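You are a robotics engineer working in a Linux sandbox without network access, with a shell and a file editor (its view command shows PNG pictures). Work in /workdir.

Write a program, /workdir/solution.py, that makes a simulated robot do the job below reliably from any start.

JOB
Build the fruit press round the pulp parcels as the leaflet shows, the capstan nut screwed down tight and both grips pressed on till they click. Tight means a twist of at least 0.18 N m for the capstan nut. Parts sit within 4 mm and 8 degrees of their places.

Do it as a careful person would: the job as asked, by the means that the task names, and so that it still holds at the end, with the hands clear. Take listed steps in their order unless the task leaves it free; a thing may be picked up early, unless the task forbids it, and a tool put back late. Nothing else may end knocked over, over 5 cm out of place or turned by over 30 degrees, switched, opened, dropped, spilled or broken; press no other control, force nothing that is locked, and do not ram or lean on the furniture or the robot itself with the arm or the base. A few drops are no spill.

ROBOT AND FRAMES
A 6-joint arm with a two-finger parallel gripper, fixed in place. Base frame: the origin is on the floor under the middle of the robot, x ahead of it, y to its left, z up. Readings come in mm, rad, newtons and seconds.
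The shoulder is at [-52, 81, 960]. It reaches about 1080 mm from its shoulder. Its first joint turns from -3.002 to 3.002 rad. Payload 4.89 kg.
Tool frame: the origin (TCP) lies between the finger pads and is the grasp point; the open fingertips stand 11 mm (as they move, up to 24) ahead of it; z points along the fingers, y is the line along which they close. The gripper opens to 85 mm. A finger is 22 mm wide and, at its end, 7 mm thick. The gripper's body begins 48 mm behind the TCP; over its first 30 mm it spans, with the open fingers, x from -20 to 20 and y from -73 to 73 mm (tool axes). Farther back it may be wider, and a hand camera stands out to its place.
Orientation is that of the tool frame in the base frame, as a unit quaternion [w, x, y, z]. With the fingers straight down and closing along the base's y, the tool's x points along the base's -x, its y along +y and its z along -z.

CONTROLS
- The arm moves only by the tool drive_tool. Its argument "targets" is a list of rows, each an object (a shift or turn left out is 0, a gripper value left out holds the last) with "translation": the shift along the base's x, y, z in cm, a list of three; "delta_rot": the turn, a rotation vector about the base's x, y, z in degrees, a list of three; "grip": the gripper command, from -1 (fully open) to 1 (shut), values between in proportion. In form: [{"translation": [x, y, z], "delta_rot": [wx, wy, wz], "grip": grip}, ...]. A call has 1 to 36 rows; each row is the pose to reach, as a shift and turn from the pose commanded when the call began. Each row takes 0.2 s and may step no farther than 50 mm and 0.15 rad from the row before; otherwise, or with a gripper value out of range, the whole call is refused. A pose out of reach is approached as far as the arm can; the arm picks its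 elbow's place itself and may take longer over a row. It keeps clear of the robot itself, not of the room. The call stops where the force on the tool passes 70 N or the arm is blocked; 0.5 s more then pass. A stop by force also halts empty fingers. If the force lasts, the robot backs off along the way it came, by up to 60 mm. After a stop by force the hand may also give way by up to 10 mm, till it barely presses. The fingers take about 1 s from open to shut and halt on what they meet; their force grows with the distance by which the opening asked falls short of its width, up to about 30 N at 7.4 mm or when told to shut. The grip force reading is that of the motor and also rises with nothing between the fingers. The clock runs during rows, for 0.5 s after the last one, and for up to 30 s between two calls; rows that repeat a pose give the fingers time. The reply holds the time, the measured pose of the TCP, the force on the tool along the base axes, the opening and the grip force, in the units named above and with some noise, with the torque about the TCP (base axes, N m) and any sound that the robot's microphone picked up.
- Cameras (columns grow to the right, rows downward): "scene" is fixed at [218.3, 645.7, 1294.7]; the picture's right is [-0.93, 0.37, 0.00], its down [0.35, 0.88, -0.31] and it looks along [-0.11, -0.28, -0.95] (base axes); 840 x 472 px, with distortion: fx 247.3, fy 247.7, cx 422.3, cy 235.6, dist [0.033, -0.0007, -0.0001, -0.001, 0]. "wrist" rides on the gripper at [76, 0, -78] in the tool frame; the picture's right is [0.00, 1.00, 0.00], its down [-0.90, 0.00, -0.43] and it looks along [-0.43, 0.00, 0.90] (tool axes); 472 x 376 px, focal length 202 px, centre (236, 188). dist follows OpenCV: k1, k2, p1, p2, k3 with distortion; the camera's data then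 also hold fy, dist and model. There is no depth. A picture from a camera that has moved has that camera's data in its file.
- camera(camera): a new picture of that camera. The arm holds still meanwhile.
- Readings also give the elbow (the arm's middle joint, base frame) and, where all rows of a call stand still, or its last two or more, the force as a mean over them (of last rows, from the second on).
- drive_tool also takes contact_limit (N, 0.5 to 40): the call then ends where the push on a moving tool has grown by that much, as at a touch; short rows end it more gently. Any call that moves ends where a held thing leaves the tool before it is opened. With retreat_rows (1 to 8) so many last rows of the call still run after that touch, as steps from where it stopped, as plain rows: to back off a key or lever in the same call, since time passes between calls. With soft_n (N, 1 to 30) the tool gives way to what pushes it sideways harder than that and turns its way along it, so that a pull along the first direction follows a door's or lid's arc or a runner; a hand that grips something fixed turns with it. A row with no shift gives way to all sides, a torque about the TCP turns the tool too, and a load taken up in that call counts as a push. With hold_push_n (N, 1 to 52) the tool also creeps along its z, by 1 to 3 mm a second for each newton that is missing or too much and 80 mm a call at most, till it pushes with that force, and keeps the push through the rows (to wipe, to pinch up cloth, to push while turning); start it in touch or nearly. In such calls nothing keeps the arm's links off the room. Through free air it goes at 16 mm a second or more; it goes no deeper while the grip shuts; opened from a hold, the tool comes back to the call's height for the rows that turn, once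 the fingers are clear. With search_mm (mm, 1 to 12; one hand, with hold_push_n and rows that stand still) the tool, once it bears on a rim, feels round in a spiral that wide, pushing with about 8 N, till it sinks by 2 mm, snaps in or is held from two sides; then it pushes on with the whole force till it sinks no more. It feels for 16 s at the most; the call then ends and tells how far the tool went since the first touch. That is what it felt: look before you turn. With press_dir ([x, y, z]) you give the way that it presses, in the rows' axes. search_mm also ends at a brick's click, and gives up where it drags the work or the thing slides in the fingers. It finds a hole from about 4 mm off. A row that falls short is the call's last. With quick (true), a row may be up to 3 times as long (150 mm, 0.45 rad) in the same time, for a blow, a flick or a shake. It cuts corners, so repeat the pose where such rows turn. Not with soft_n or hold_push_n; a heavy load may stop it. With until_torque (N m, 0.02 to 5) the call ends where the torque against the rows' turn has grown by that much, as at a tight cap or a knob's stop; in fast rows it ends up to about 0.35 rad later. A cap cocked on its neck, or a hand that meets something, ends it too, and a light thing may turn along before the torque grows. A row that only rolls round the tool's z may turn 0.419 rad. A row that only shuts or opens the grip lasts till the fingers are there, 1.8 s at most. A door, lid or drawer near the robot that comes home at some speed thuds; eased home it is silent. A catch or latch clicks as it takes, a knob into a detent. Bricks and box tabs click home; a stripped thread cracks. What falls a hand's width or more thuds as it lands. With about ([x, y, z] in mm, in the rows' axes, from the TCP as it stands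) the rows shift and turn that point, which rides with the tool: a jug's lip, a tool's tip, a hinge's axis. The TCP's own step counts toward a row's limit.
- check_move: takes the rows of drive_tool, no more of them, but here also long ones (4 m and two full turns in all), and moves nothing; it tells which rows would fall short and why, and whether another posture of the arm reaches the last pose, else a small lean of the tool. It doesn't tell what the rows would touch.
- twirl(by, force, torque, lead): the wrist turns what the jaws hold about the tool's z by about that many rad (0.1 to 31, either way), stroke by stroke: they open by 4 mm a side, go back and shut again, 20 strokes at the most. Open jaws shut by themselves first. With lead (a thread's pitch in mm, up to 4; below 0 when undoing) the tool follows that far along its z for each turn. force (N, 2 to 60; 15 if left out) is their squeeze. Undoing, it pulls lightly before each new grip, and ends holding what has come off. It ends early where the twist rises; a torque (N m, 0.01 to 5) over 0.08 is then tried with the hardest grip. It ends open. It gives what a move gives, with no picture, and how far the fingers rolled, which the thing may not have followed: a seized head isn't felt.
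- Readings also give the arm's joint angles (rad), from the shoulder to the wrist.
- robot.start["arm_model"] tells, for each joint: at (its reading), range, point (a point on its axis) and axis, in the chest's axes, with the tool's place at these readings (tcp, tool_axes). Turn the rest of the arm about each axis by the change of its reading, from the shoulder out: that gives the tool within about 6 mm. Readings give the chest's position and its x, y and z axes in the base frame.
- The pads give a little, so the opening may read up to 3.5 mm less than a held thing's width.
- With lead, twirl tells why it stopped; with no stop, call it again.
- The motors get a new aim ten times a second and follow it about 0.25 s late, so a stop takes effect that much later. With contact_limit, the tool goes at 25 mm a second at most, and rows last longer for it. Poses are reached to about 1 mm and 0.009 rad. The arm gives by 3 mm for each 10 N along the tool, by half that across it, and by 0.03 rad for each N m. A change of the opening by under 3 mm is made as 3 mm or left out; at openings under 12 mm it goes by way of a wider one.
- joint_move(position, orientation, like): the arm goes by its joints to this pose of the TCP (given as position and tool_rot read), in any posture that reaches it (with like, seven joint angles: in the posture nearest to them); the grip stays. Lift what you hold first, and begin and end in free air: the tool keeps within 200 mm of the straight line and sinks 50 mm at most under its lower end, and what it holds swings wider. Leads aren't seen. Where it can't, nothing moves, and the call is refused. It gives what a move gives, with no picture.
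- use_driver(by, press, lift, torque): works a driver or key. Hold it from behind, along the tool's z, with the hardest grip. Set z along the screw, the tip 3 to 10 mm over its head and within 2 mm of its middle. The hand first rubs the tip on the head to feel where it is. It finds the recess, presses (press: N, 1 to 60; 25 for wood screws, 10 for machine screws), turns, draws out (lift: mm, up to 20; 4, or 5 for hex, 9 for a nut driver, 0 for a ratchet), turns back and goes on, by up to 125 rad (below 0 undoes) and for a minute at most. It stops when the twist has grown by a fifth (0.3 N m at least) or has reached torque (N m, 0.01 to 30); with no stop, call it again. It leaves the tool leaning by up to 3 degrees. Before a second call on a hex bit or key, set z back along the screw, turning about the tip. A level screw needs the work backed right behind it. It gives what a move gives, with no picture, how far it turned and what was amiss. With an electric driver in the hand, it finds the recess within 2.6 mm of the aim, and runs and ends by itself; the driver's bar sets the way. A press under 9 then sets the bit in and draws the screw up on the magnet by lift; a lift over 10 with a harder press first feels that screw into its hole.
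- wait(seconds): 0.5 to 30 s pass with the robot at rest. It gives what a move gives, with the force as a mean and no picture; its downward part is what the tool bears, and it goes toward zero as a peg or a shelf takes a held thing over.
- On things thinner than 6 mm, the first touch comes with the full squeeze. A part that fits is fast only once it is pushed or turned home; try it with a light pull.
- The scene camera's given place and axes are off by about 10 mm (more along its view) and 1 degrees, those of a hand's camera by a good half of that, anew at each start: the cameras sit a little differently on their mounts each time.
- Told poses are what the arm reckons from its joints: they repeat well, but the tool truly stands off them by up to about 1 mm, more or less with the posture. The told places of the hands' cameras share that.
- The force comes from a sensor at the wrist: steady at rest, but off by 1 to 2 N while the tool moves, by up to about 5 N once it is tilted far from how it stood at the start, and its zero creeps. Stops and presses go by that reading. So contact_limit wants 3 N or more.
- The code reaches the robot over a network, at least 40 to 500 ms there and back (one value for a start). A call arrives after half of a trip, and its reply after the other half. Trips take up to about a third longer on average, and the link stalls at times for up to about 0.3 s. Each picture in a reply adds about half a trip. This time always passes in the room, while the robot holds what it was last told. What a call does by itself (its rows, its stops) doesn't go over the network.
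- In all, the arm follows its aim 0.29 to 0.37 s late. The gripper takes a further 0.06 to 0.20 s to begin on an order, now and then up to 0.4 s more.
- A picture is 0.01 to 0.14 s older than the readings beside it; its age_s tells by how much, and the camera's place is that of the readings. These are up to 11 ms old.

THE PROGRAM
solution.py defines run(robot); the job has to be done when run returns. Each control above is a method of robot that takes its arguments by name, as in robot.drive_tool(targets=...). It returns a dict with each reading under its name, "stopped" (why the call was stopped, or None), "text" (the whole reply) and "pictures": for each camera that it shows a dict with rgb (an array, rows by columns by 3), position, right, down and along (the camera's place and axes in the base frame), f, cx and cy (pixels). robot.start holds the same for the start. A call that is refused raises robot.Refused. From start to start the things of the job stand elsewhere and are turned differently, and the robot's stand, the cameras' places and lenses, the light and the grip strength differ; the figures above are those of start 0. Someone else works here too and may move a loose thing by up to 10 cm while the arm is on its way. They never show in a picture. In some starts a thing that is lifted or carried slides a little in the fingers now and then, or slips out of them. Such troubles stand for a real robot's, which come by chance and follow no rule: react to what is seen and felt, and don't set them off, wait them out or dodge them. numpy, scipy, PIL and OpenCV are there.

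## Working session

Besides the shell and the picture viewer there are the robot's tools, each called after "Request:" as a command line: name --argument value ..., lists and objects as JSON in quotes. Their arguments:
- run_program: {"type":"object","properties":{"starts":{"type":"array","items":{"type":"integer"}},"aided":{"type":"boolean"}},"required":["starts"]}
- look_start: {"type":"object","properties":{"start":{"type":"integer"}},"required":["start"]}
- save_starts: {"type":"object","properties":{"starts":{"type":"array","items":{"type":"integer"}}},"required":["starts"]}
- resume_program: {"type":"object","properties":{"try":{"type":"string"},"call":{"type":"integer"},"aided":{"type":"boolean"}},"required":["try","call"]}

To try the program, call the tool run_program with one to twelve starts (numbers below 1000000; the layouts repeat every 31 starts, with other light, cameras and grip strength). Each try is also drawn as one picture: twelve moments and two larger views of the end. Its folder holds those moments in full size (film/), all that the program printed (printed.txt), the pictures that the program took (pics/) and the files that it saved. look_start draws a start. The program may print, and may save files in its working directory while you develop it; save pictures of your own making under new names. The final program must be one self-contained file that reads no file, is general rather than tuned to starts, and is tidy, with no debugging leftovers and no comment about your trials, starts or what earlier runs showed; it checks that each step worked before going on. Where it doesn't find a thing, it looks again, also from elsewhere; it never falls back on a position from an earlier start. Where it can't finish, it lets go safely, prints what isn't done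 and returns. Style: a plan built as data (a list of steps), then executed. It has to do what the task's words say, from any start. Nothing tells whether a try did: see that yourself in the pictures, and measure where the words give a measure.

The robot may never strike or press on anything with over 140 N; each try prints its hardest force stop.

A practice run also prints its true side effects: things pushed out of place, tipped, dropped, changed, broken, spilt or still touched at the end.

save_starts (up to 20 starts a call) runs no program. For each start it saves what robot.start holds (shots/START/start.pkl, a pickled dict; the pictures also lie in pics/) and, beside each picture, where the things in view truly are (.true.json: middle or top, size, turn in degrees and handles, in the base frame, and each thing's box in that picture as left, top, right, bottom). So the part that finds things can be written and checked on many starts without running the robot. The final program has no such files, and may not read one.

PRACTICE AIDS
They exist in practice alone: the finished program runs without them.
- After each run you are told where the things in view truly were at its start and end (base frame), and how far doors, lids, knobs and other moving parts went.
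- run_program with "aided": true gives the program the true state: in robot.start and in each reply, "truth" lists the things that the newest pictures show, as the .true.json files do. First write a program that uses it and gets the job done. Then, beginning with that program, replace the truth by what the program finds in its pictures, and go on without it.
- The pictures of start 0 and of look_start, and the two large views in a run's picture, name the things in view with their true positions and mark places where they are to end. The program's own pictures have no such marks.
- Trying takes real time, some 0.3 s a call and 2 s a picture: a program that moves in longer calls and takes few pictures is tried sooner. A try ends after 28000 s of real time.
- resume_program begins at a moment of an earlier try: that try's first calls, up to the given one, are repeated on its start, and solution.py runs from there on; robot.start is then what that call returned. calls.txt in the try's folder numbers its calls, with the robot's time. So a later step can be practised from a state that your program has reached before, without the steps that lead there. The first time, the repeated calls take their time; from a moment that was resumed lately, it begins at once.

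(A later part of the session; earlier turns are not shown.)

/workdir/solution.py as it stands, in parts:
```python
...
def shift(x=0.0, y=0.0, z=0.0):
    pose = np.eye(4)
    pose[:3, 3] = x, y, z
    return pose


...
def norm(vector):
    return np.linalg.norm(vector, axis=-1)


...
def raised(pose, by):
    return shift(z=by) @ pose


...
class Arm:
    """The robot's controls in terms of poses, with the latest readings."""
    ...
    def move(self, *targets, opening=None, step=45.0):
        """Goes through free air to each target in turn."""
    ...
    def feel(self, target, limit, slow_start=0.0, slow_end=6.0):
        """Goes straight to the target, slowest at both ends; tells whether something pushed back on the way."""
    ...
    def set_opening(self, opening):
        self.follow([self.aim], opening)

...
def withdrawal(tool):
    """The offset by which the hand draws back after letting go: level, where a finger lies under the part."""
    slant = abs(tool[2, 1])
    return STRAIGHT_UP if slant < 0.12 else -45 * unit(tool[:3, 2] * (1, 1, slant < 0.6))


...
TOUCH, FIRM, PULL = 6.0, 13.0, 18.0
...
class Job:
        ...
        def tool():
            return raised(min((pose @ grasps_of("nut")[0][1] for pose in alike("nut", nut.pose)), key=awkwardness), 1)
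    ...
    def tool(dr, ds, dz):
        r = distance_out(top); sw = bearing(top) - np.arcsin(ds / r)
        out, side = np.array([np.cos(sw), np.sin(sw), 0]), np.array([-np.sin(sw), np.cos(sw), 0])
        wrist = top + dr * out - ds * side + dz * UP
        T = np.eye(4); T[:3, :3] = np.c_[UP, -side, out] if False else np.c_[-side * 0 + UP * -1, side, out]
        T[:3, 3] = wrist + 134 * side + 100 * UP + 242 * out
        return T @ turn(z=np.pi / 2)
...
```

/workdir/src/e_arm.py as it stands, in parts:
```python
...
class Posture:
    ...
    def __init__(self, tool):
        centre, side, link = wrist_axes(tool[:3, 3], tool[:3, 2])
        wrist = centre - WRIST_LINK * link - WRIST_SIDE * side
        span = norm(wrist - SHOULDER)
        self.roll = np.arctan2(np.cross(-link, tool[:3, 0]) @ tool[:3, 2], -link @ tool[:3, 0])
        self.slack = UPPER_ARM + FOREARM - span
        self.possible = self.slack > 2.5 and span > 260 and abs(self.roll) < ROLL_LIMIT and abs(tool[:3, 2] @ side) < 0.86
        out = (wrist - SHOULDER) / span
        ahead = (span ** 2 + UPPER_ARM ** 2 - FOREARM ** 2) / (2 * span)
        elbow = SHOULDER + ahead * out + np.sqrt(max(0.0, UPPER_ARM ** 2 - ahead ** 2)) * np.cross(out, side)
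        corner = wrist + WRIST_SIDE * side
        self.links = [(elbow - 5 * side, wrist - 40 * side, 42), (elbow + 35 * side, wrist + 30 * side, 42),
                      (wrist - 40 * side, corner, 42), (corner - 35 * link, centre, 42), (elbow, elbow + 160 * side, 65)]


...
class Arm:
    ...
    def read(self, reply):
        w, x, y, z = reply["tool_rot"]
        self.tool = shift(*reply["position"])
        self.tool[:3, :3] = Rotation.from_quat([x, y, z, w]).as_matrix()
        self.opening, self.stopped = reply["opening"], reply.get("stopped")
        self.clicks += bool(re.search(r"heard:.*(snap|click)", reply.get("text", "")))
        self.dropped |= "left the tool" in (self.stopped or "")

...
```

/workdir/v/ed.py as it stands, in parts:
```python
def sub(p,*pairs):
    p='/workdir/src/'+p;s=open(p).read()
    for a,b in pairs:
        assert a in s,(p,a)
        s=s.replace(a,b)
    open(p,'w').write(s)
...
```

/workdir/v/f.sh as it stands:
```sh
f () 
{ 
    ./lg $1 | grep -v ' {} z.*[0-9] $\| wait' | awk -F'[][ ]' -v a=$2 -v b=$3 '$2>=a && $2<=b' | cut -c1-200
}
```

Request:
run_program --starts '[9,0]' --aided true

```text
start 9: the program ran to its end; ended at 210 s after 217 calls; force stops 0; side effects: none; picture: runs/031_start9/film.png
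truly, at the start (base frame, mm): fruit press pan middle [624.0, 45.0, 846.0], turned -178.0 degrees; drain disc middle [563.0, 380.0, 758.0], turned -90.0 degrees; pulp parcel middle [463.0, 71.0, 769.0], turned 89.0 degrees; basket half middle [637.0, 545.0, 782.0], turned -23.0 degrees; locking staple middle [572.0, -306.0, 769.0], turned -128.0 degrees; pressing board middle [500.0, -161.0, 757.0], turned 3.0 degrees; pressing block middle [747.0, -138.0, 752.0], turned 172.0 degrees; pulp parcel middle [728.0, 254.0, 769.0], turned 24.0 degrees; basket half middle [728.0, 387.0, 782.0], turned -179.0 degrees; locking staple middle [547.0, -337.0, 769.0], turned -128.0 degrees; pressing board middle [606.0, -174.0, 757.0], turned -94.0 degrees; pressing block middle [783.0, 48.0, 752.0], turned -176.0 degrees; pressure plate middle [841.0, -264.0, 749.0], turned -5.0 degrees; capstan nut middle [693.0, -295.0, 754.0], turned 72.0 degrees; wooden grip middle [457.0, -283.0, 752.0], turned 23.0 degrees; wooden grip middle [842.0, -180.0, 752.0], turned 32.0 degrees
truly, at the end (base frame, mm): fruit press pan middle [624.0, 45.0, 846.0], turned -178.0 degrees; drain disc middle [563.0, 380.0, 758.0], turned -90.0 degrees; pulp parcel middle [463.0, 71.0, 769.0], turned 89.0 degrees; basket half middle [637.0, 545.0, 782.0], turned -23.0 degrees; locking staple middle [572.0, -306.0, 769.0], turned -128.0 degrees; pressing board middle [500.0, -161.0, 757.0], turned 3.0 degrees; pressing block middle [747.0, -138.0, 752.0], turned 172.0 degrees; pulp parcel middle [728.0, 254.0, 769.0], turned 24.0 degrees; basket half middle [728.0, 387.0, 782.0], turned -179.0 degrees; locking staple middle [547.0, -337.0, 769.0], turned -128.0 degrees; pressing board middle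 [606.0, -174.0, 757.0], turned -94.0 degrees; pressing block middle [783.0, 48.0, 752.0], turned -176.0 degrees; pressure plate middle [841.0, -264.0, 749.0], turned -5.0 degrees; capstan nut middle [693.0, -295.0, 754.0], turned 72.0 degrees; wooden grip middle [457.0, -283.0, 752.0], turned 23.0 degrees; leaflet middle [985.0, 65.0, 873.0], turned -89.0 degrees
top [624.52349245  30.00913759 952.        ]
0 -70 dz None along/side/normal [  6.6 -69.6  -5.1] elbow [367.0, 62.0, 1247.0] [ 368.   55. 1247.] []
0 -50 dz 31.0 along/side/normal [-23.6 -49.8  22.1] elbow [349.3, 48.0, 1268.0] [ 350.   41. 1268.] ['the forearm leant on something, up to 20 N']
0 -25 dz 55.0 along/side/normal [-40.4 -24.8  42.1] elbow [338.0, 34.0, 1278.9] [ 338.   27. 1280.] ['the forearm leant on something, up to 21 N']
0 0 dz 64.0 along/side/normal [-44.2  -0.4  48. ] elbow [336.0, 22.0, 1283.0] [ 336.   15. 1283.] ['the forearm leant on something, up to 12 N']
0 25 dz 61.0 along/side/normal [-43.1  24.9  47. ] elbow [338.1, 9.2, 1282.1] [ 337.    2. 1282.] ['the forearm leant on something, up to 23 N']
0 50 dz 49.0 along/side/normal [-35.6  50.7  35.8] elbow [343.0, -3.0, 1276.9] [ 343.  -10. 1277.] ['the forearm leant on something, up to 9 N']
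0 80 dz 40.0 along/side/normal [-30.8  79.6  30.2] elbow [345.1, -18.1, 1275.1] [ 344.  -25. 1275.] ['the forearm leant on something, up to 26 N']
0 134 dz 52.0 along/side/normal [-40.5 133.9  39. ] elbow [330.0, -43.1, 1284.9] [ 328.  -50. 1286.] ['the forearm leant on something, up to 34 N']
-35 0 dz 58.0 along/side/normal [-67.2  -2.   17.3] elbow [320.0, 22.0, 1296.0] [ 320.   15. 1296.] ['the forearm leant on something, up to 22 N']
-55 0 dz 43.0 along/side/normal [-69.5   0.9 -14.4] elbow [318.0, 19.8, 1297.2] [ 318.   13. 1297.] ['the forearm leant on something, up to 22 N']

start 0: the program ran to its end; ended at 253 s after 177 calls; force stops 0; side effects: none; picture: runs/031_start0/film.png
truly, at the start (base frame, mm): fruit press pan middle [566.0, 495.0, 846.0], turned -45.0 degrees; drain disc middle [273.0, 569.0, 758.0], turned -111.0 degrees; pulp parcel middle [429.0, 605.0, 769.0], turned -71.0 degrees; basket half middle [154.0, 732.0, 782.0], turned 150.0 degrees; locking staple middle [793.0, 204.0, 769.0], turned -11.0 degrees; pressing board middle [537.0, 287.0, 757.0], turned -56.0 degrees; pressing block middle [644.0, 633.0, 752.0], turned -121.0 degrees; pulp parcel middle [452.0, 754.0, 769.0], turned 139.0 degrees; basket half middle [311.0, 751.0, 782.0], turned -57.0 degrees; locking staple middle [832.0, 196.0, 769.0], turned -11.0 degrees; pressing board middle [825.0, 452.0, 757.0], turned 43.0 degrees; pressing block middle [755.0, 83.0, 752.0], turned -165.0 degrees; pressure plate middle [869.0, 336.0, 749.0], turned 69.0 degrees; capstan nut middle [910.0, 42.0, 754.0], turned 149.0 degrees; wooden grip middle [754.0, 279.0, 752.0], turned 161.0 degrees; wooden grip middle [680.0, 408.0, 752.0], turned -105.0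 degrees
truly, at the end (base frame, mm): fruit press pan middle [566.0, 495.0, 846.0], turned -45.0 degrees; drain disc middle [273.0, 569.0, 758.0], turned -111.0 degrees; pulp parcel middle [429.0, 605.0, 769.0], turned -71.0 degrees; basket half middle [154.0, 732.0, 782.0], turned 150.0 degrees; locking staple middle [793.0, 204.0, 769.0], turned -11.0 degrees; pressing board middle [537.0, 287.0, 757.0], turned -56.0 degrees; pressing block middle [644.0, 633.0, 752.0], turned -121.0 degrees; pulp parcel middle [452.0, 754.0, 769.0], turned 139.0 degrees; basket half middle [311.0, 751.0, 782.0], turned -57.0 degrees; locking staple middle [832.0, 196.0, 769.0], turned -11.0 degrees; pressing board middle [825.0, 452.0, 757.0], turned 43.0 degrees; pressing block middle [755.0, 83.0, 752.0], turned -165.0 degrees; pressure plate middle [869.0, 336.0, 749.0], turned 69.0 degrees; capstan nut middle [910.0, 42.0, 754.0], turned 149.0 degrees; wooden grip middle [754.0, 279.0, 752.0], turned 161.0 degrees; wooden grip middle [680.0, 408.0, 752.0], turned -105.0 degrees
top [576.60660172 505.60660172 952.        ]
50 -60 dz 8.0 along/side/normal [ 44.8 -61.4  24.4] elbow [318.0, 310.0, 1095.1] [ 323.  305. 1095.] ['the forearm leant on something, up to 5 N']
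50 -35 dz 38.0 along/side/normal [ 36.7 -34.6  51. ] elbow [325.8, 296.9, 1108.0] [ 331.  292. 1108.] ['the forearm leant on something, up to 7 N']
50 0 dz 47.0 along/side/normal [34.3  1.2 59.9] elbow [339.0, 282.1, 1112.1] [ 344.  277. 1111.] ['the forearm leant on something, up to 8 N']
50 30 dz 38.0 along/side/normal [36.  30.6 52.9] elbow [352.0, 271.0, 1108.1] [ 356.  266. 1109.] ['the forearm leant on something, up to 10 N']
50 60 dz -4.0 along/side/normal [48.3 60.4 16. ] elbow [367.1, 263.0, 1088.8] [ 372.  258. 1089.] ['the forearm leant on something, up to 20 N']
50 85 dz None along/side/normal [ 66.9  84.8 -25.8] elbow [382.0, 257.0, 1065.1] [ 386.  252. 1065.] []
110 -50 dz 23.0 along/side/normal [ 89.9 -48.5  36.7] elbow [335.9, 320.2, 1007.9] [ 341.  315. 1009.] ['the forearm leant on something, up to 38 N']
110 0 dz 23.0 along/side/normal [87.9  1.  54.8] elbow [357.0, 299.0, 1015.8] [ 361.  294. 1018.] ['the forearm leant on something, up to 101 N']
110 45 dz 17.0 along/side/normal [91.7 45.8 23.8] elbow [375.9, 282.1, 996.0] [381. 276. 996.] ['the forearm leant on something, up to 7 N']
110 80 dz -91.0 along/side/normal [106.2  81.5 -67.9] elbow [391.1, 266.0, 941.2] [395. 261. 943.] ['the forearm leant on something, up to 15 N']
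```

```bash
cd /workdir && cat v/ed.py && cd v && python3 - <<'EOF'
from ed import *
sub('e_arm.py',("""        self.links = [(elbow - 5 * side, wrist - 40 * side, 42), (elbow + 35 * side, wrist + 30 * side, 42),
                      (wrist - 40 * side, corner, 42), (corner - 35 * link, centre, 42), (elbow, elbow + 160 * side, 65)]
""","""        self.links = [(elbow + 3 * side, wrist + 3 * side, 65), (wrist, corner, 44), (corner - 30 * link, centre, 43),
                      (elbow, elbow + 150 * side, 70)]
"""))
EOF
grep -n "self.links" -A1 ../src/e_arm.py; export OMP_NUM_THREADS=1 OPENBLAS_NUM_THREADS=1; (timeout 570 python3 t11.py 0 3 5 14 20 21 1 2 4 6 7 8 9 10 11 > t11a.txt 2>&1 &  timeout 570 python3 t11.py $(seq 12 13) $(seq 15 19) $(seq 22 30) > t11b.txt 2>&1; wait); cat t11a.txt t11b.txt | sed 's/ lo[0-9]*%//g' | cut -c1-330
```

```text
def sub(p,*pairs):
    p='/workdir/src/'+p;s=open(p).read()
    for a,b in pairs:
        assert a in s,(p,a)
        s=s.replace(a,b)
    open(p,'w').write(s)
def between(p,a,b,new):
    p='/workdir/src/'+p;s=open(p).read();i=s.index(a);j=s.index(b,i) if b else len(s);open(p,'w').write(s[:i]+new+s[j:])
43:        self.links = [(elbow + 3 * side, wrist + 3 * side, 65), (wrist, corner, 44), (corner - 30 * link, centre, 43),
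44-                      (elbow, elbow + 150 * side, 70)]
0 di+46 c4|pa-14 c5|pa-14 c6|ha+38 c4|ha+38 c4|st+14 c2|st+14 c2|bo+38 c8|bo+28 c9|bl+14 c5|(via bl+31 sl10 w27 c17)bl+12 c5|pl+0 c0|nu+0 c0|gr+0 c2|(via gr+46 sl0 w23 c12)gr+0 c2| 21
3 di+46 c4|pa+28 c5|(via pa-37 sl20 w45 c20)pa-14 c5|ha+38 c4|ha+38 c4|st+14 c2|st+0 c3|bo-28 c9|bo+38 c9|bl+14 c5|(via bl+10 sl10 w27 c16)bl+15 c5|pl+0 c0|nu+0 c0|gr+0 c2|gr+0 c2| 17
5 di+46 c4|pa+28 c5|(via pa-33 sl30 w50 c20)pa-14 c6|ha+38 c3|ha+38 c3|st+14 c2|st+14 c2|bo+38 c8|bo+38 c9|bl+14 c6|bl+14 c6|pl+14 c1|nu+0 c0|gr+28 c2|gr+0 c2| 14
14 di+46 c4|pa-14 c5|(via ha+38 sl0 w10 c17)(via pa+43 sl20 w49 c21)pa-15 c5|ha+38 c3|ha+38 c4|st+14 c3|st+0 c3|bo+38 c9|bo+28 c9|bl+14 c5|bl+14 c5|pl+0 c0|nu+0 c0|gr+0 c2|gr+0 c2| 19
20 di+46 c4|pa+28 c5|(via pa+22 sl10 w46 c14)(via pa-5 sl5 w41 c9)pa+28 c5|ha+38 c3|ha+38 c4|st+14 c2|st+14 c2|bo+38 c7|bo+38 c9|bl+14 c6|bl+14 c6|pl+14 c1|nu+0 c0|gr-28 c2|gr+28 c2| 17
21 di+46 c4|pa-14 c5|(via pa+30 sl10 w46 c16)pa+28 c6|ha+38 c4|ha+38 c4|st+14 c3|st+0 c3|bo+28 c9|bo+38 c9|bl+14 c5|bl+14 c5|pl+0 c0|nu+0 c0|gr+0 c2|gr+0 c2| 16
1 di+46 c4|pa-14 c5|pa-14 c5|ha+38 c3|ha+38 c6|st+14 c2|st+14 c3|bo+28 c9|bo+38 c9|bl+14 c5|bl+14 c5|pl+0 c0|nu+0 c0|gr+0 c2|gr+0 c2| 15
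2 di+46 c4|pa+14 c5|pa+38 c8|ha+38 c3|ha+38 c4|st+14 c3|st+0 c3|bo+28 c8|bo+38 c10|bl+14 c5|bl+14 c5|pl+14 c2|nu+0 c0|gr+0 c2|gr+0 c2| 13
4 di+46 c4|pa+28 c5|pa-14 c5|ha+38 c4|ha+38 c4|st+14 c2|st+14 c2|bo+28 c9|bo+38 c10|bl+14 c5|bl+14 c5|pl+14 c2|nu+0 c0|gr+0 c2|gr+0 c2| 15
6 di+46 c4|pa-14 c5|pa-14 c6|ha+38 c4|ha+38 c5|st+14 c2|st+14 c3|bo+28 c9|bo+38 c9|bl+14 c5|bl+14 c5|pl+0 c0|nu+0 c0|gr+0 c2|gr+0 c2| 12
7 di+46 c4|pa+28 c5|(via pa+14 sl0 w41 c12)pa-14 c6|ha+38 c3|ha+38 c3|st+14 c2|st+14 c2|bo+38 c8|bo+38 c9|bl+14 c5|bl+14 c5|pl+0 c0|nu+0 c0|gr+0 c2|gr+0 c2| 14
8 di+46 c4|pa-14 c5|pa-14 c6|ha+38 c3|(via ha+46 sl0 w10 c13)ha+38 c4|st+14 c2|st+14 c2|bo+28 c8|bo+28 c9|bl+14 c5|bl+14 c5|pl+28 c2|nu+0 c0|gr+0 c2|(via gr+14 sl0 w23 c10)gr+0 c2| 17
9 di+46 c4|pa+28 c4|pa+28 c5|ha+38 c3|ha+38 c3|st+14 c2|st+14 c2|bo+38 c9|bo-38 c12|bl+14 c6|bl+14 c6|pl+0 c0|nu+0 c0|gr-28 c2|gr+0 c2| 13
10 di+46 c4|pa+28 c6|(via pa+14 sl0 w41 c11)pa+28 c5|ha+38 c3|ha+38 c3|st+14 c2|st+14 c2|bo+38 c9|bo-38 c11|bl+14 c6|bl+0 c7|pl+0 c0|nu+0 c0|gr-28 c2|gr+0 c2| 13
11 di+46 c4|pa-14 c5|pa-28 c6|ha+38 c4|ha+55 c6|st+14 c3|st+0 c3|bo+28 c9|bo+38 c9|bl+14 c5|bl+14 c5|pl+14 c2|nu+0 c0|gr+0 c2|gr-28 c2| 12
12 di+46 c4|pa-14 c5|pa-14 c5|ha+38 c3|ha+38 c4|st+14 c2|st+14 c3|bo+38 c8|bo+38 c9|bl+14 c5|(via bl-55 sl0 w24 c17)bl+14 c5|pl+0 c0|nu+0 c0|gr+0 c2|gr+0 c2| 17
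13 di+46 c4|pa-14 c5|pa-14 c6|ha+38 c3|ha+38 c4|st+14 c2|st+14 c2|bo+38 c9|bo-28 c10|bl+14 c5|bl+14 c5|pl+0 c0|nu+0 c0|gr+0 c2|gr+0 c2| 13
15 di+46 c4|pa+28 c5|(via pa-24 sl20 w51 c18)pa-14 c5|ha+38 c4|ha+38 c12|st+14 c2|st+14 c3|bo+38 c8|bo+28 c9|bl+14 c5|bl+28 c7|pl+0 c0|nu+0 c0|gr+0 c2|gr+28 c2| 16
16 di+46 c4|pa+28 c5|pa+28 c6|ha+38 c4|ha+38 c4|st+14 c2|st+14 c3|bo+38 c9|bo+38 c10|bl+14 c5|bl+14 c5|pl+0 c0|nu+0 c0|gr+0 c2|gr+0 c4| 15
17 di+46 c5|pa-14 c5|pa-14 c6|ha+38 c3|ha+38 c4|st+14 c2|st+14 c2|bo+38 c9|bo+28 c10|bl+14 c5|bl+14 c6|pl+0 c0|(via nu+14 sl0 w29 c10)nu+0 c0|gr+0 c2|gr+0 c2| 18
18 di+46 c4|pa+28 c5|pa+28 c6|ha+38 c3|ha+38 c4|st+14 c3|st+0 c3|bo+38 c8|bo+38 c9|bl+14 c6|bl+0 c7|pl+0 c0|nu+0 c0|gr+0 c2|gr-14 c2| 13
19 di+46 c4|pa-14 c5|pa-14 c5|ha+38 c3|ha+38 c4|st+14 c2|st+14 c2|bo+38 c9|bo-38 c10|bl+14 c5|bl+46 c9|pl+0 c0|nu+0 c0|gr+0 c2|gr-28 c2| 16
22 di+46 c4|pa+28 c5|pa+28 c7|ha+38 c3|ha+38 c10|st+14 c2|st+14 c2|bo+38 c8|bo+38 c8|bl+14 c5|bl+14 c5|pl+14 c1|nu+0 c0|gr-28 c2|gr+0 c2| 11
23 di+46 c4|pa+28 c5|pa-14 c6|ha+38 c3|ha+38 c3|st+14 c2|st+14 c2|bo+38 c7|bo+38 c9|bl+14 c5|bl+14 c6|pl+0 c0|nu+0 c0|gr-28 c3|gr+0 c2| 13
24 di+46 c4|pa+28 c5|pa-14 c7|ha+38 c3|(via ha+28 sl0 w10 c10)ha+38 c4|st+14 c2|st+14 c2|bo+28 c9|bo+28 c10|bl+14 c5|bl+28 c7|pl+0 c1|nu+0 c1|gr+0 c2|gr+0 c2| 13
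25 di+46 c4|pa-14 c5|pa+28 c7|ha+38 c4|ha+38 c4|st+14 c2|st+14 c3|bo+28 c9|bo+38 c9|bl+14 c5|bl+14 c5|pl+28 c2|nu+0 c0|gr+28 c2|gr+0 c2| 12
26 di+46 c4|pa+28 c5|pa+14 c7|ha+38 c4|ha+38 c4|st+14 c2|st+0 c3|bo+28 c9|bo-28 c9|bl+14 c5|bl+14 c5|pl+0 c0|nu+0 c0|gr+0 c2|gr+0 c2| 13
27 di+46 c4|pa-14 c5|pa-14 c5|ha+38 c4|ha+38 c4|st+14 c2|st+14 c3|bo+38 c9|bo+38 c10|bl+14 c5|bl+14 c5|pl+14 c2|nu+0 c0|gr+0 c2|gr+0 c2| 13
28 di+46 c4|pa+28 c5|pa-14 c7|ha+38 c3|ha+38 c5|st+14 c2|st+14 c2|bo+38 c8|bo+28 c9|bl+14 c6|bl+0 c7|pl+38 c2|nu+0 c0|gr+28 c2|gr+0 c2| 10
29 di+46 c4|pa-14 c5|pa-28 c6|ha+38 c3|ha+38 c4|st+14 c2|st+14 c2|bo+28 c8|bo+38 c9|bl+14 c5|bl-14 c6|pl+0 c0|nu+0 c0|gr+0 c2|gr+0 c2| 13
30 di+46 c4|pa-14 c5|pa-28 c6|ha+38 c3|ha+38 c4|st+14 c2|st+14 c3|bo+28 c9|bo+38 c9|bl+14 c5|bl+14 c5|pl+0 c0|nu+0 c0|gr+0 c2|gr+28 c2| 13
```

```bash
cd /workdir && cd v && python3 - <<'EOF'
from ed import *
sub('e_arm.py',("""        self.opening, self.stopped = reply["opening"], reply.get("stopped")
        self.clicks += bool(re.search(r"heard:.*(snap|click)", reply.get("text", "")))
""","""        text = reply.get("text", "")
        self.opening = reply["opening"]
        self.stopped = reply.get("stopped") or ("the arm leant on something" if "leant on" in text else None)
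        self.clicks += bool(re.search(r"heard:.*(snap|click)", text))
"""))
EOF
cd ..; v/tr 030_start9 0 60; . v/f.sh; f 030_start9 125 160
```

```text
[37] move disc lean 0 cost 3.9 tilt 46 cam low w 25 -> press tilt 46 lean 0 at [561 380 759] r 629
[55] move parcel lean 0 cost 4.4 tilt 28 cam low w 41 -> press tilt 28 lean 0 at [727 253 768] r 713
[63] DROP parcel row 8/19 bottom 105 from axis 110
[73] fallen parcel score 1.11 lean 90 bottom 0.0 at [654 213 761] up [-0.3 -1 0 ]
[73] move parcel lean 0 cost 5.4 tilt 28 cam low w 41 -> press tilt 28 lean 0 at [460 71 769] r 406
[81] DROP parcel row 23/25 bottom 182 from axis 50
[91] fallen parcel score 1.13 lean 65 bottom 54.8 at [616 -46 824] up [ 0.1 -0.9 0.4]
[91] move parcel lean 65 cost 15.0 tilt 73 cam high w 41 back [ 13 -41 13] -> [528 219 741] tilt 33 lean 5 at [616 -46 824] r 558
[114] fallen parcel score 1.08 lean 0 bottom 0.0 at [530 217 769] up [ 0 -0 1]
[114] move parcel lean 0 cost 5.7 tilt 28 cam low w 41 -> press tilt 28 lean 0 at [530 217 769] r 517
[132] move parcel lean 90 cost 16.9 tilt 7 cam high w 58 -> [619 290 753] tilt 70 lean 24 at [654 213 761] r 631
[154] fallen parcel score 1.08 lean 90 bottom 0.0 at [577 307 761] up [ 0.2 -1 0 ]
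[154] move parcel lean 90 cost 15.8 tilt 51 cam high w 58 -> [554 323 757] tilt 62 lean 30 at [577 307 761] r 601
[176] fallen parcel score 1.11 lean 87 bottom 0.0 at [547 371 762] up [-0.2 -1 0.1]
[176] move parcel lean 87 cost 17.4 tilt 43 cam low w 58 -> [582 334 765] tilt 71 lean 33 at [547 371 762] r 612
[187] drive_tool {'contact_limit': 6.0} z 793.4 F [-0.5, 0.8, -6.2] T [0.3, 0.47, 0.04] op 58.3 25.4 the forearm leant on something, up to 42 N|hardest press of base, tru
[188] drive_tool {} z 793.3 F [-0.1, 0.9, -4.4] T [0.32, 0.5, 0.08] op 66.8 0.1 mean force: [-0.15, 0.64, -4.47]|the forearm leant on something, up to 42 N|hardest press 
[189] drive_tool {'contact_limit': 6.0} z 790.3 F [0.5, 0.2, -3.2] T [0.29, 0.39, 0.04] op 66.8 0.0 the forearm leant on something, up to 38 N|hardest press of base, trun
[197] fallen parcel score 1.12 lean 89 bottom 0.0 at [574 377 761] up [-0.2 -1 0 ]
[197] move parcel lean 89 cost 15.7 tilt 43 cam high w 58 -> [571 320 756] tilt 69 lean 23 at [574 377 761] r 637
[205] DROP parcel row 13/21 bottom 25 from axis 301
[214] fallen parcel score 1.04 lean 90 bottom 0.0 at [546 333 761] up [-0.3 -1 0 ]
[214] move parcel lean 90 cost 16.9 tilt 37 cam low w 58 -> [580 330 757] tilt 72 lean 27 at [546 333 761] r 589
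[225] drive_tool {'contact_limit': 6.0} z 800.7 F [0.8, 0.7, -5.4] T [0.3, 0.31, 0.15] op 58.0 25.2 the forearm leant on something, up to 62 N|hardest press of base, trun
[226] drive_tool {} z 800.6 F [0.8, 0.8, -3.8] T [0.33, 0.41, 0.15] op 66.4 0.1 mean force: [0.54, 0.59, -4.29]|the forearm leant on something, up to 62 N|hardest press o
[227] drive_tool {'contact_limit': 6.0} z 794.2 F [0.7, 0.5, -3.1] T [0.25, 0.38, 0.1] op 66.4 0.2 the forearm leant on something, up to 56 N|hardest press of base, trunk
[235] fallen parcel score 1.09 lean 87 bottom 0.0 at [575 370 762] up [-0.3 -1 0 ]
[235] move parcel lean 87 cost 15.1 tilt 19 cam low w 58 -> [554 323 757] tilt 64 lean 30 at [575 370 762] r 634
[256] fallen parcel score 1.10 lean 89 bottom 0.0 at [559 370 762] up [ 0.2 -1 0 ]
[256] move parcel lean 89 cost 14.8 tilt 53 cam high w 58 -> [614 291 758] tilt 66 lean 25 at [559 370 762] r 621
[278] fallen parcel score 1.05 lean 90 bottom 0.0 at [666 280 761] up [ 0.2 -1 0 ]
[278] move parcel lean 90 cost 17.1 tilt 9 cam high w 58 -> [780 258 757] tilt 72 lean 27 at [666 280 761] r 668
[299] fallen parcel score 1.13 lean 89 bottom 0.0 at [607 344 762] up [-0.3 -1 0 ]
[299] move parcel lean 89 cost 15.6 tilt 38 cam low w 58 -> [571 320 756] tilt 69 lean 23 at [607 344 762] r 646
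[320] fallen parcel score 1.04 lean 88 bottom 0.0 at [531 317 762] up [-0.3 -1 0 ]
[320] move parcel lean 88 cost 16.9 tilt 41 cam low w 58 -> [571 320 756] tilt 69 lean 23 at [531 317 762] r 568
[331] drive_tool {'contact_limit': 6.0} z 794.9 F [0.2, 1.2, -5.3] T [0.26, 0.45, 0.17] op 58.3 25.8 the forearm leant on something, up to 7 N|hardest press of base, trun
[332] drive_tool {} z 794.5 F [0.3, 1.1, -3.6] T [0.24, 0.4, 0.13] op 66.8 0.2 mean force: [0.39, 0.82, -4.19]|the forearm leant on something, up to 7 N|hardest press of 
[333] drive_tool {'contact_limit': 6.0} z 793.9 F [0.4, 0.8, -4.3] T [0.34, 0.46, 0.12] op 66.8 0.1 the forearm leant on something, up to 5 N|hardest press of base, trunk
[334] !!!!! Setback the parcel could not be brought to the press
[343] fallen parcel score 1.04 lean 90 bottom 0.0 at [528 308 761] up [-0.2 -1 0 ]
[343] move parcel lean 90 cost 16.8 tilt 38 cam high w 58 -> [564 276 759] tilt 65 lean 32 at [528 308 761] r 561
[364] fallen parcel score 1.01 lean 87 bottom 0.0 at [595 233 762] up [ 0.2 -1 0.1]
[364] move parcel lean 87 cost 18.7 tilt 28 cam high w 58 -> [778 257 758] tilt 71 lean 25 at [595 233 762] r 583
[385] fallen parcel score 1.10 lean 88 bottom 0.0 at [579 177 762] up [-0.3 -1 0 ]
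[385] move parcel lean 88 cost 23.6 tilt 63 cam high w 58 back [36 18 21] -> [760 218 758] tilt 69 lean 25 at [579 177 762] r 549
[408] fallen parcel score 1.13 lean 89 bottom 0.0 at [783 262 762] up [ 0.3 -1 0 ]
[408] move parcel lean 89 cost 17.4 tilt 33 cam low w 58 -> [722 235 758] tilt 70 lean 25 at [783 262 762] r 769
[429] fallen parcel score 1.10 lean 87 bottom 0.0 at [731 285 762] up [-0.2 -1 0 ]
[429] move parcel lean 87 cost 21.9 tilt 29 cam low w 58 -> [759 215 752] tilt 68 lean 26 at [731 285 762] r 729
[437] drive_tool {} z 818.2 F [0.3, 1.4, -4.0] T [0.13, 0.08, 0.09] op 58.3 25.5 the forearm leant on something, up to 21 N|hardest press of base, trunk or arm so far: 62
[450] fallen parcel score 1.08 lean 89 bottom 0.0 at [755 264 761] up [-0.2 -1 0 ]
[450] move parcel lean 89 cost 16.3 tilt 2 cam high w 58 -> [702 256 756] tilt 60 lean 36 at [755 264 761] r 743
[464] !!!!! Setback the parcel could not be brought to the press
[473] fallen parcel score 1.09 lean 88 bottom 0.0 at [751 253 762] up [-0.3 -1 0 ]
[473] move parcel lean 88 cost 17.4 tilt 20 cam low w 58 -> [769 250 753] tilt 67 lean 24 at [751 253 762] r 736
[477] drive_tool {'contact_limit': 6.0} z 791.2 F [0.5, 0.5, 0.9] T [-0.14, 0.07, 0.03] op 73.3 0.1 the forearm leant on something, up to 73 N|hardest press of base, trun
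[477] !!!!! Setback the hand met something on its way in to the parcel
[478] wait {'seconds': 0.5} z 791.2 F [0.2, 0.1, 0.5] T [-0.07, 0.03, 0.02] op 73.3 0.1 mean force: [0.31, 0.33, 0.69]|the forearm leant on something, up to 8 N|hardest p
[479] drive_tool {} z 862.4 F [0.4, 0.5, 0.2] T [-0.09, 0.05, -0.01] op 73.3 0.1 the forearm leant on something, up to 8 N|hardest press of base, trunk or arm so far: 73 
[125 258s] {cl: 6.0} z 860.9 F [0.2, 0.9, 1.3] T [-0.14, 0.32, -0.06] op 38.9 25.8 
[126 260s] {cl: 6.0} z 853.2 F [1.0, 1.4, 3.4] T [-0.12, 0.35, -0.07] op 38.9 25.8 stopped in row 7: 
[126 260s] lowered parcel [0.6 0.8 -0.6]
[131 268s] press [0.4 0.1 -0.2 0.2] ag 0.86 n 1335 own [0.3 0.3 0.2]
[131 268s] onpress parcel ag 0.74 n 137 [0.5 -36. 58.7] [0. 0. 179.8] moved [-0.3 0.4 -0.8]
[131 268s] sits_right -> True
[132 269s] ===== 3 second pulp parcel real 239 cpu 32
[132 269s] move parcel lean 90 cost 16.9 tilt 7 cam high w 58 back [0. 0. 0.] -> [619. 290. 753.] tilt 70 lean 24 at [654. 213. 761.] r 631 cpu 1.3
[134 273s] recheck parcel True [0.4 -0. -0.2] [0. 0.7 -0.] ag 0.61 at [653. 213. 761.]
[136 278s] {cl: 6.0} z 784.7 F [0.2, -0.1, 0.7] T [0.01, 0.0, -0.01] op 72.7 0.0 
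[138 281s] {cl: 18.0} z 809.4 F [0.3, 0.1, -1.2] T [0.04, 0.02, -0.02] op 58.0 25.8 
[139 281s] held parcel True [0.4 0. 0.1] [1. 0.3 -0.] ag 0.65 n 136 fits 2 op 58.0 Fz -1.2
[142 292s] held parcel True [-0.1 0.2 -0.1] [0.2 0.3 -0.3] ag 0.75 n 136 fits 2 op 58.0 Fz -6.5
[144 295s] {cl: 6.0} z 794.0 F [0.2, 0.9, -3.9] T [0.36, 0.4, 0.14] op 58.0 26.0 stopped in row 10: 
[146 300s] {cl: 6.0} z 793.6 F [0.3, 0.5, -4.4] T [0.38, 0.46, 0.1] op 66.4 0.0 
[147 302s] put_down -> None
[154 319s] fallen parcel score 1.08 lean 90 bottom 0.0 at [577. 307. 761.] up [0.2 -1. 0.] cpu 3
[154 319s] seek parcel -> None
[154 319s] move parcel lean 90 cost 15.8 tilt 51 cam high w 58 back [0. 0. 0.] -> [554. 323. 757.] tilt 62 lean 30 at [577. 307. 761.] r 601 cpu 4.6
[156 328s] recheck parcel True [-0.5 -0.1 -0.1] [0.1 0. -0.6] ag 0.61 at [577. 306. 761.]
[158 333s] {cl: 6.0} z 775.9 F [0.7, 1.3, 2.0] T [-0.33, 0.25, -0.01] op 73.3 0.0 
[160 336s] {cl: 18.0} z 800.0 F [0.6, 1.5, -0.5] T [-0.31, 0.2, -0.06] op 58.0 25.7 
```

```bash
cd /workdir && cat > src/x8.py <<'EOF'

# practice only
class _R:
    def __init__(s, r): s.r = r; s.Refused = r.Refused; s.start = dict(r.start, pictures=r.camera(camera='wrist')['pictures'])
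    def __getattr__(s, n): return getattr(s.r, n)
def run(robot):
    np.set_printoptions(suppress=True, precision=2)
    arm = Arm(_R(robot))
    def say(tag):
        r = robot.camera(camera="wrist"); t = min((t for t in r["truth"] if "parcel" in t["name"]), key=lambda t: norm(t["centre"] - arm.tool[:3, 3]))
        print(tag, arm.tool[:3, 3], "op", arm.opening, t["centre"], "tilt", t.get("tilt"), "yaw", t["yaw"], arm.stopped)
    print(arm.tool); say("start")
    arm.set_opening(66); say("open")
    w = withdrawal(arm.aim); print(w)
    for k in range(4):
        arm.feel(shift(*w / 3) @ arm.aim, TOUCH, slow_end=0); say("back")
    for k in range(3):
        arm.move(raised(arm.aim, 15), step=10); say("up")
EOF
cat src/[a-h]_*.py src/x8.py > solution.py
```

```text
(no output)
```

Request:
resume_program --try "030_start9" --call 144 --aided true

```text
start 9: the program ran to its end; ended at 307 s after 18 calls; force stops 0; side effects: none; picture: runs/032_start9/film.png
truly, at the start (base frame, mm): fruit press pan middle [624.0, 45.0, 846.0], turned -178.0 degrees; drain disc middle [563.0, 380.0, 758.0], turned -90.0 degrees; pulp parcel middle [463.0, 71.0, 769.0], turned 89.0 degrees; basket half middle [637.0, 545.0, 782.0], turned -23.0 degrees; locking staple middle [572.0, -306.0, 769.0], turned -128.0 degrees; pressing board middle [500.0, -161.0, 757.0], turned 3.0 degrees; pressing block middle [747.0, -138.0, 752.0], turned 172.0 degrees; pulp parcel middle [728.0, 254.0, 769.0], turned 24.0 degrees; basket half middle [728.0, 387.0, 782.0], turned -179.0 degrees; locking staple middle [547.0, -337.0, 769.0], turned -128.0 degrees; pressing board middle [606.0, -174.0, 757.0], turned -94.0 degrees; pressing block middle [783.0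, 48.0, 752.0], turned -176.0 degrees; pressure plate middle [841.0, -264.0, 749.0], turned -5.0 degrees; capstan nut middle [693.0, -295.0, 754.0], turned 72.0 degrees; wooden grip middle [457.0, -283.0, 752.0], turned 23.0 degrees; wooden grip middle [842.0, -180.0, 752.0], turned 32.0 degrees
truly, at the end (base frame, mm): fruit press pan middle [624.0, 45.0, 846.0], turned -178.0 degrees; drain disc middle [624.0, 31.0, 813.0], turned -118.0 degrees; pulp parcel middle [622.0, 66.0, 828.0], turned 1.0 degrees; basket half middle [637.0, 545.0, 782.0], turned -23.0 degrees; pressing board middle [500.0, -161.0, 757.0], turned 3.0 degrees; pressing block middle [747.0, -138.0, 752.0], turned 172.0 degrees; pulp parcel middle [578.0, 307.0, 760.0], turned 54.0 degrees; basket half middle [728.0, 387.0, 782.0], turned -179.0 degrees; pressing board middle [606.0, -174.0, 757.0], turned -94.0 degrees; pressing block middle [783.0, 48.0, 752.0], turned -176.0 degrees; pressure plate middle [841.0, -264.0, 749.0], turned -5.0 degrees; capstan nut middle [693.0, -295.0, 754.0], turned 72.0 degrees; wooden grip middle [842.0, -180.0, 752.0], turned 32.0 degrees; leaflet middle [985.0, 65.0, 873.0], turned -89.0 degrees
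[[  0.79   0.03  -0.61 615.7 ]
 [  0.57  -0.43   0.71 269.8 ]
 [ -0.24  -0.9   -0.35 793.9 ]
 [  0.     0.     0.     1.  ]]
start [615.7 269.8 793.9] op 58.0 [617.0, 302.0, 779.0] tilt 25 yaw 57.0 stopped in row 10: the force on the tool changed by as much as was asked; the commanded pose now lies on the row's line, as far along as the tool got
open [615.7 269.8 793.9] op 66.4 [579.0, 308.0, 761.0] tilt 90 yaw 54.0 None
[ 29.57 -33.92   0.  ]
back [625.8 258.5 794.2] op 66.4 [578.0, 307.0, 760.0] tilt 90 yaw 54.0 None
back [635.9 247.2 794. ] op 66.4 [578.0, 307.0, 760.0] tilt 90 yaw 54.0 None
back [645.6 235.5 793.5] op 66.4 [578.0, 307.0, 760.0] tilt 90 yaw 54.0 None
back [655.6 224.2 793.9] op 66.4 [578.0, 307.0, 760.0] tilt 90 yaw 54.0 None
up [655.4 224.5 809.5] op 66.4 [578.0, 307.0, 760.0] tilt 90 yaw 54.0 None
up [655.5 224.3 823.6] op 66.4 [578.0, 307.0, 760.0] tilt 90 yaw 54.0 None
up [655.5 224.4 839.2] op 66.4 [578.0, 307.0, 760.0] tilt 90 yaw 54.0 None
```

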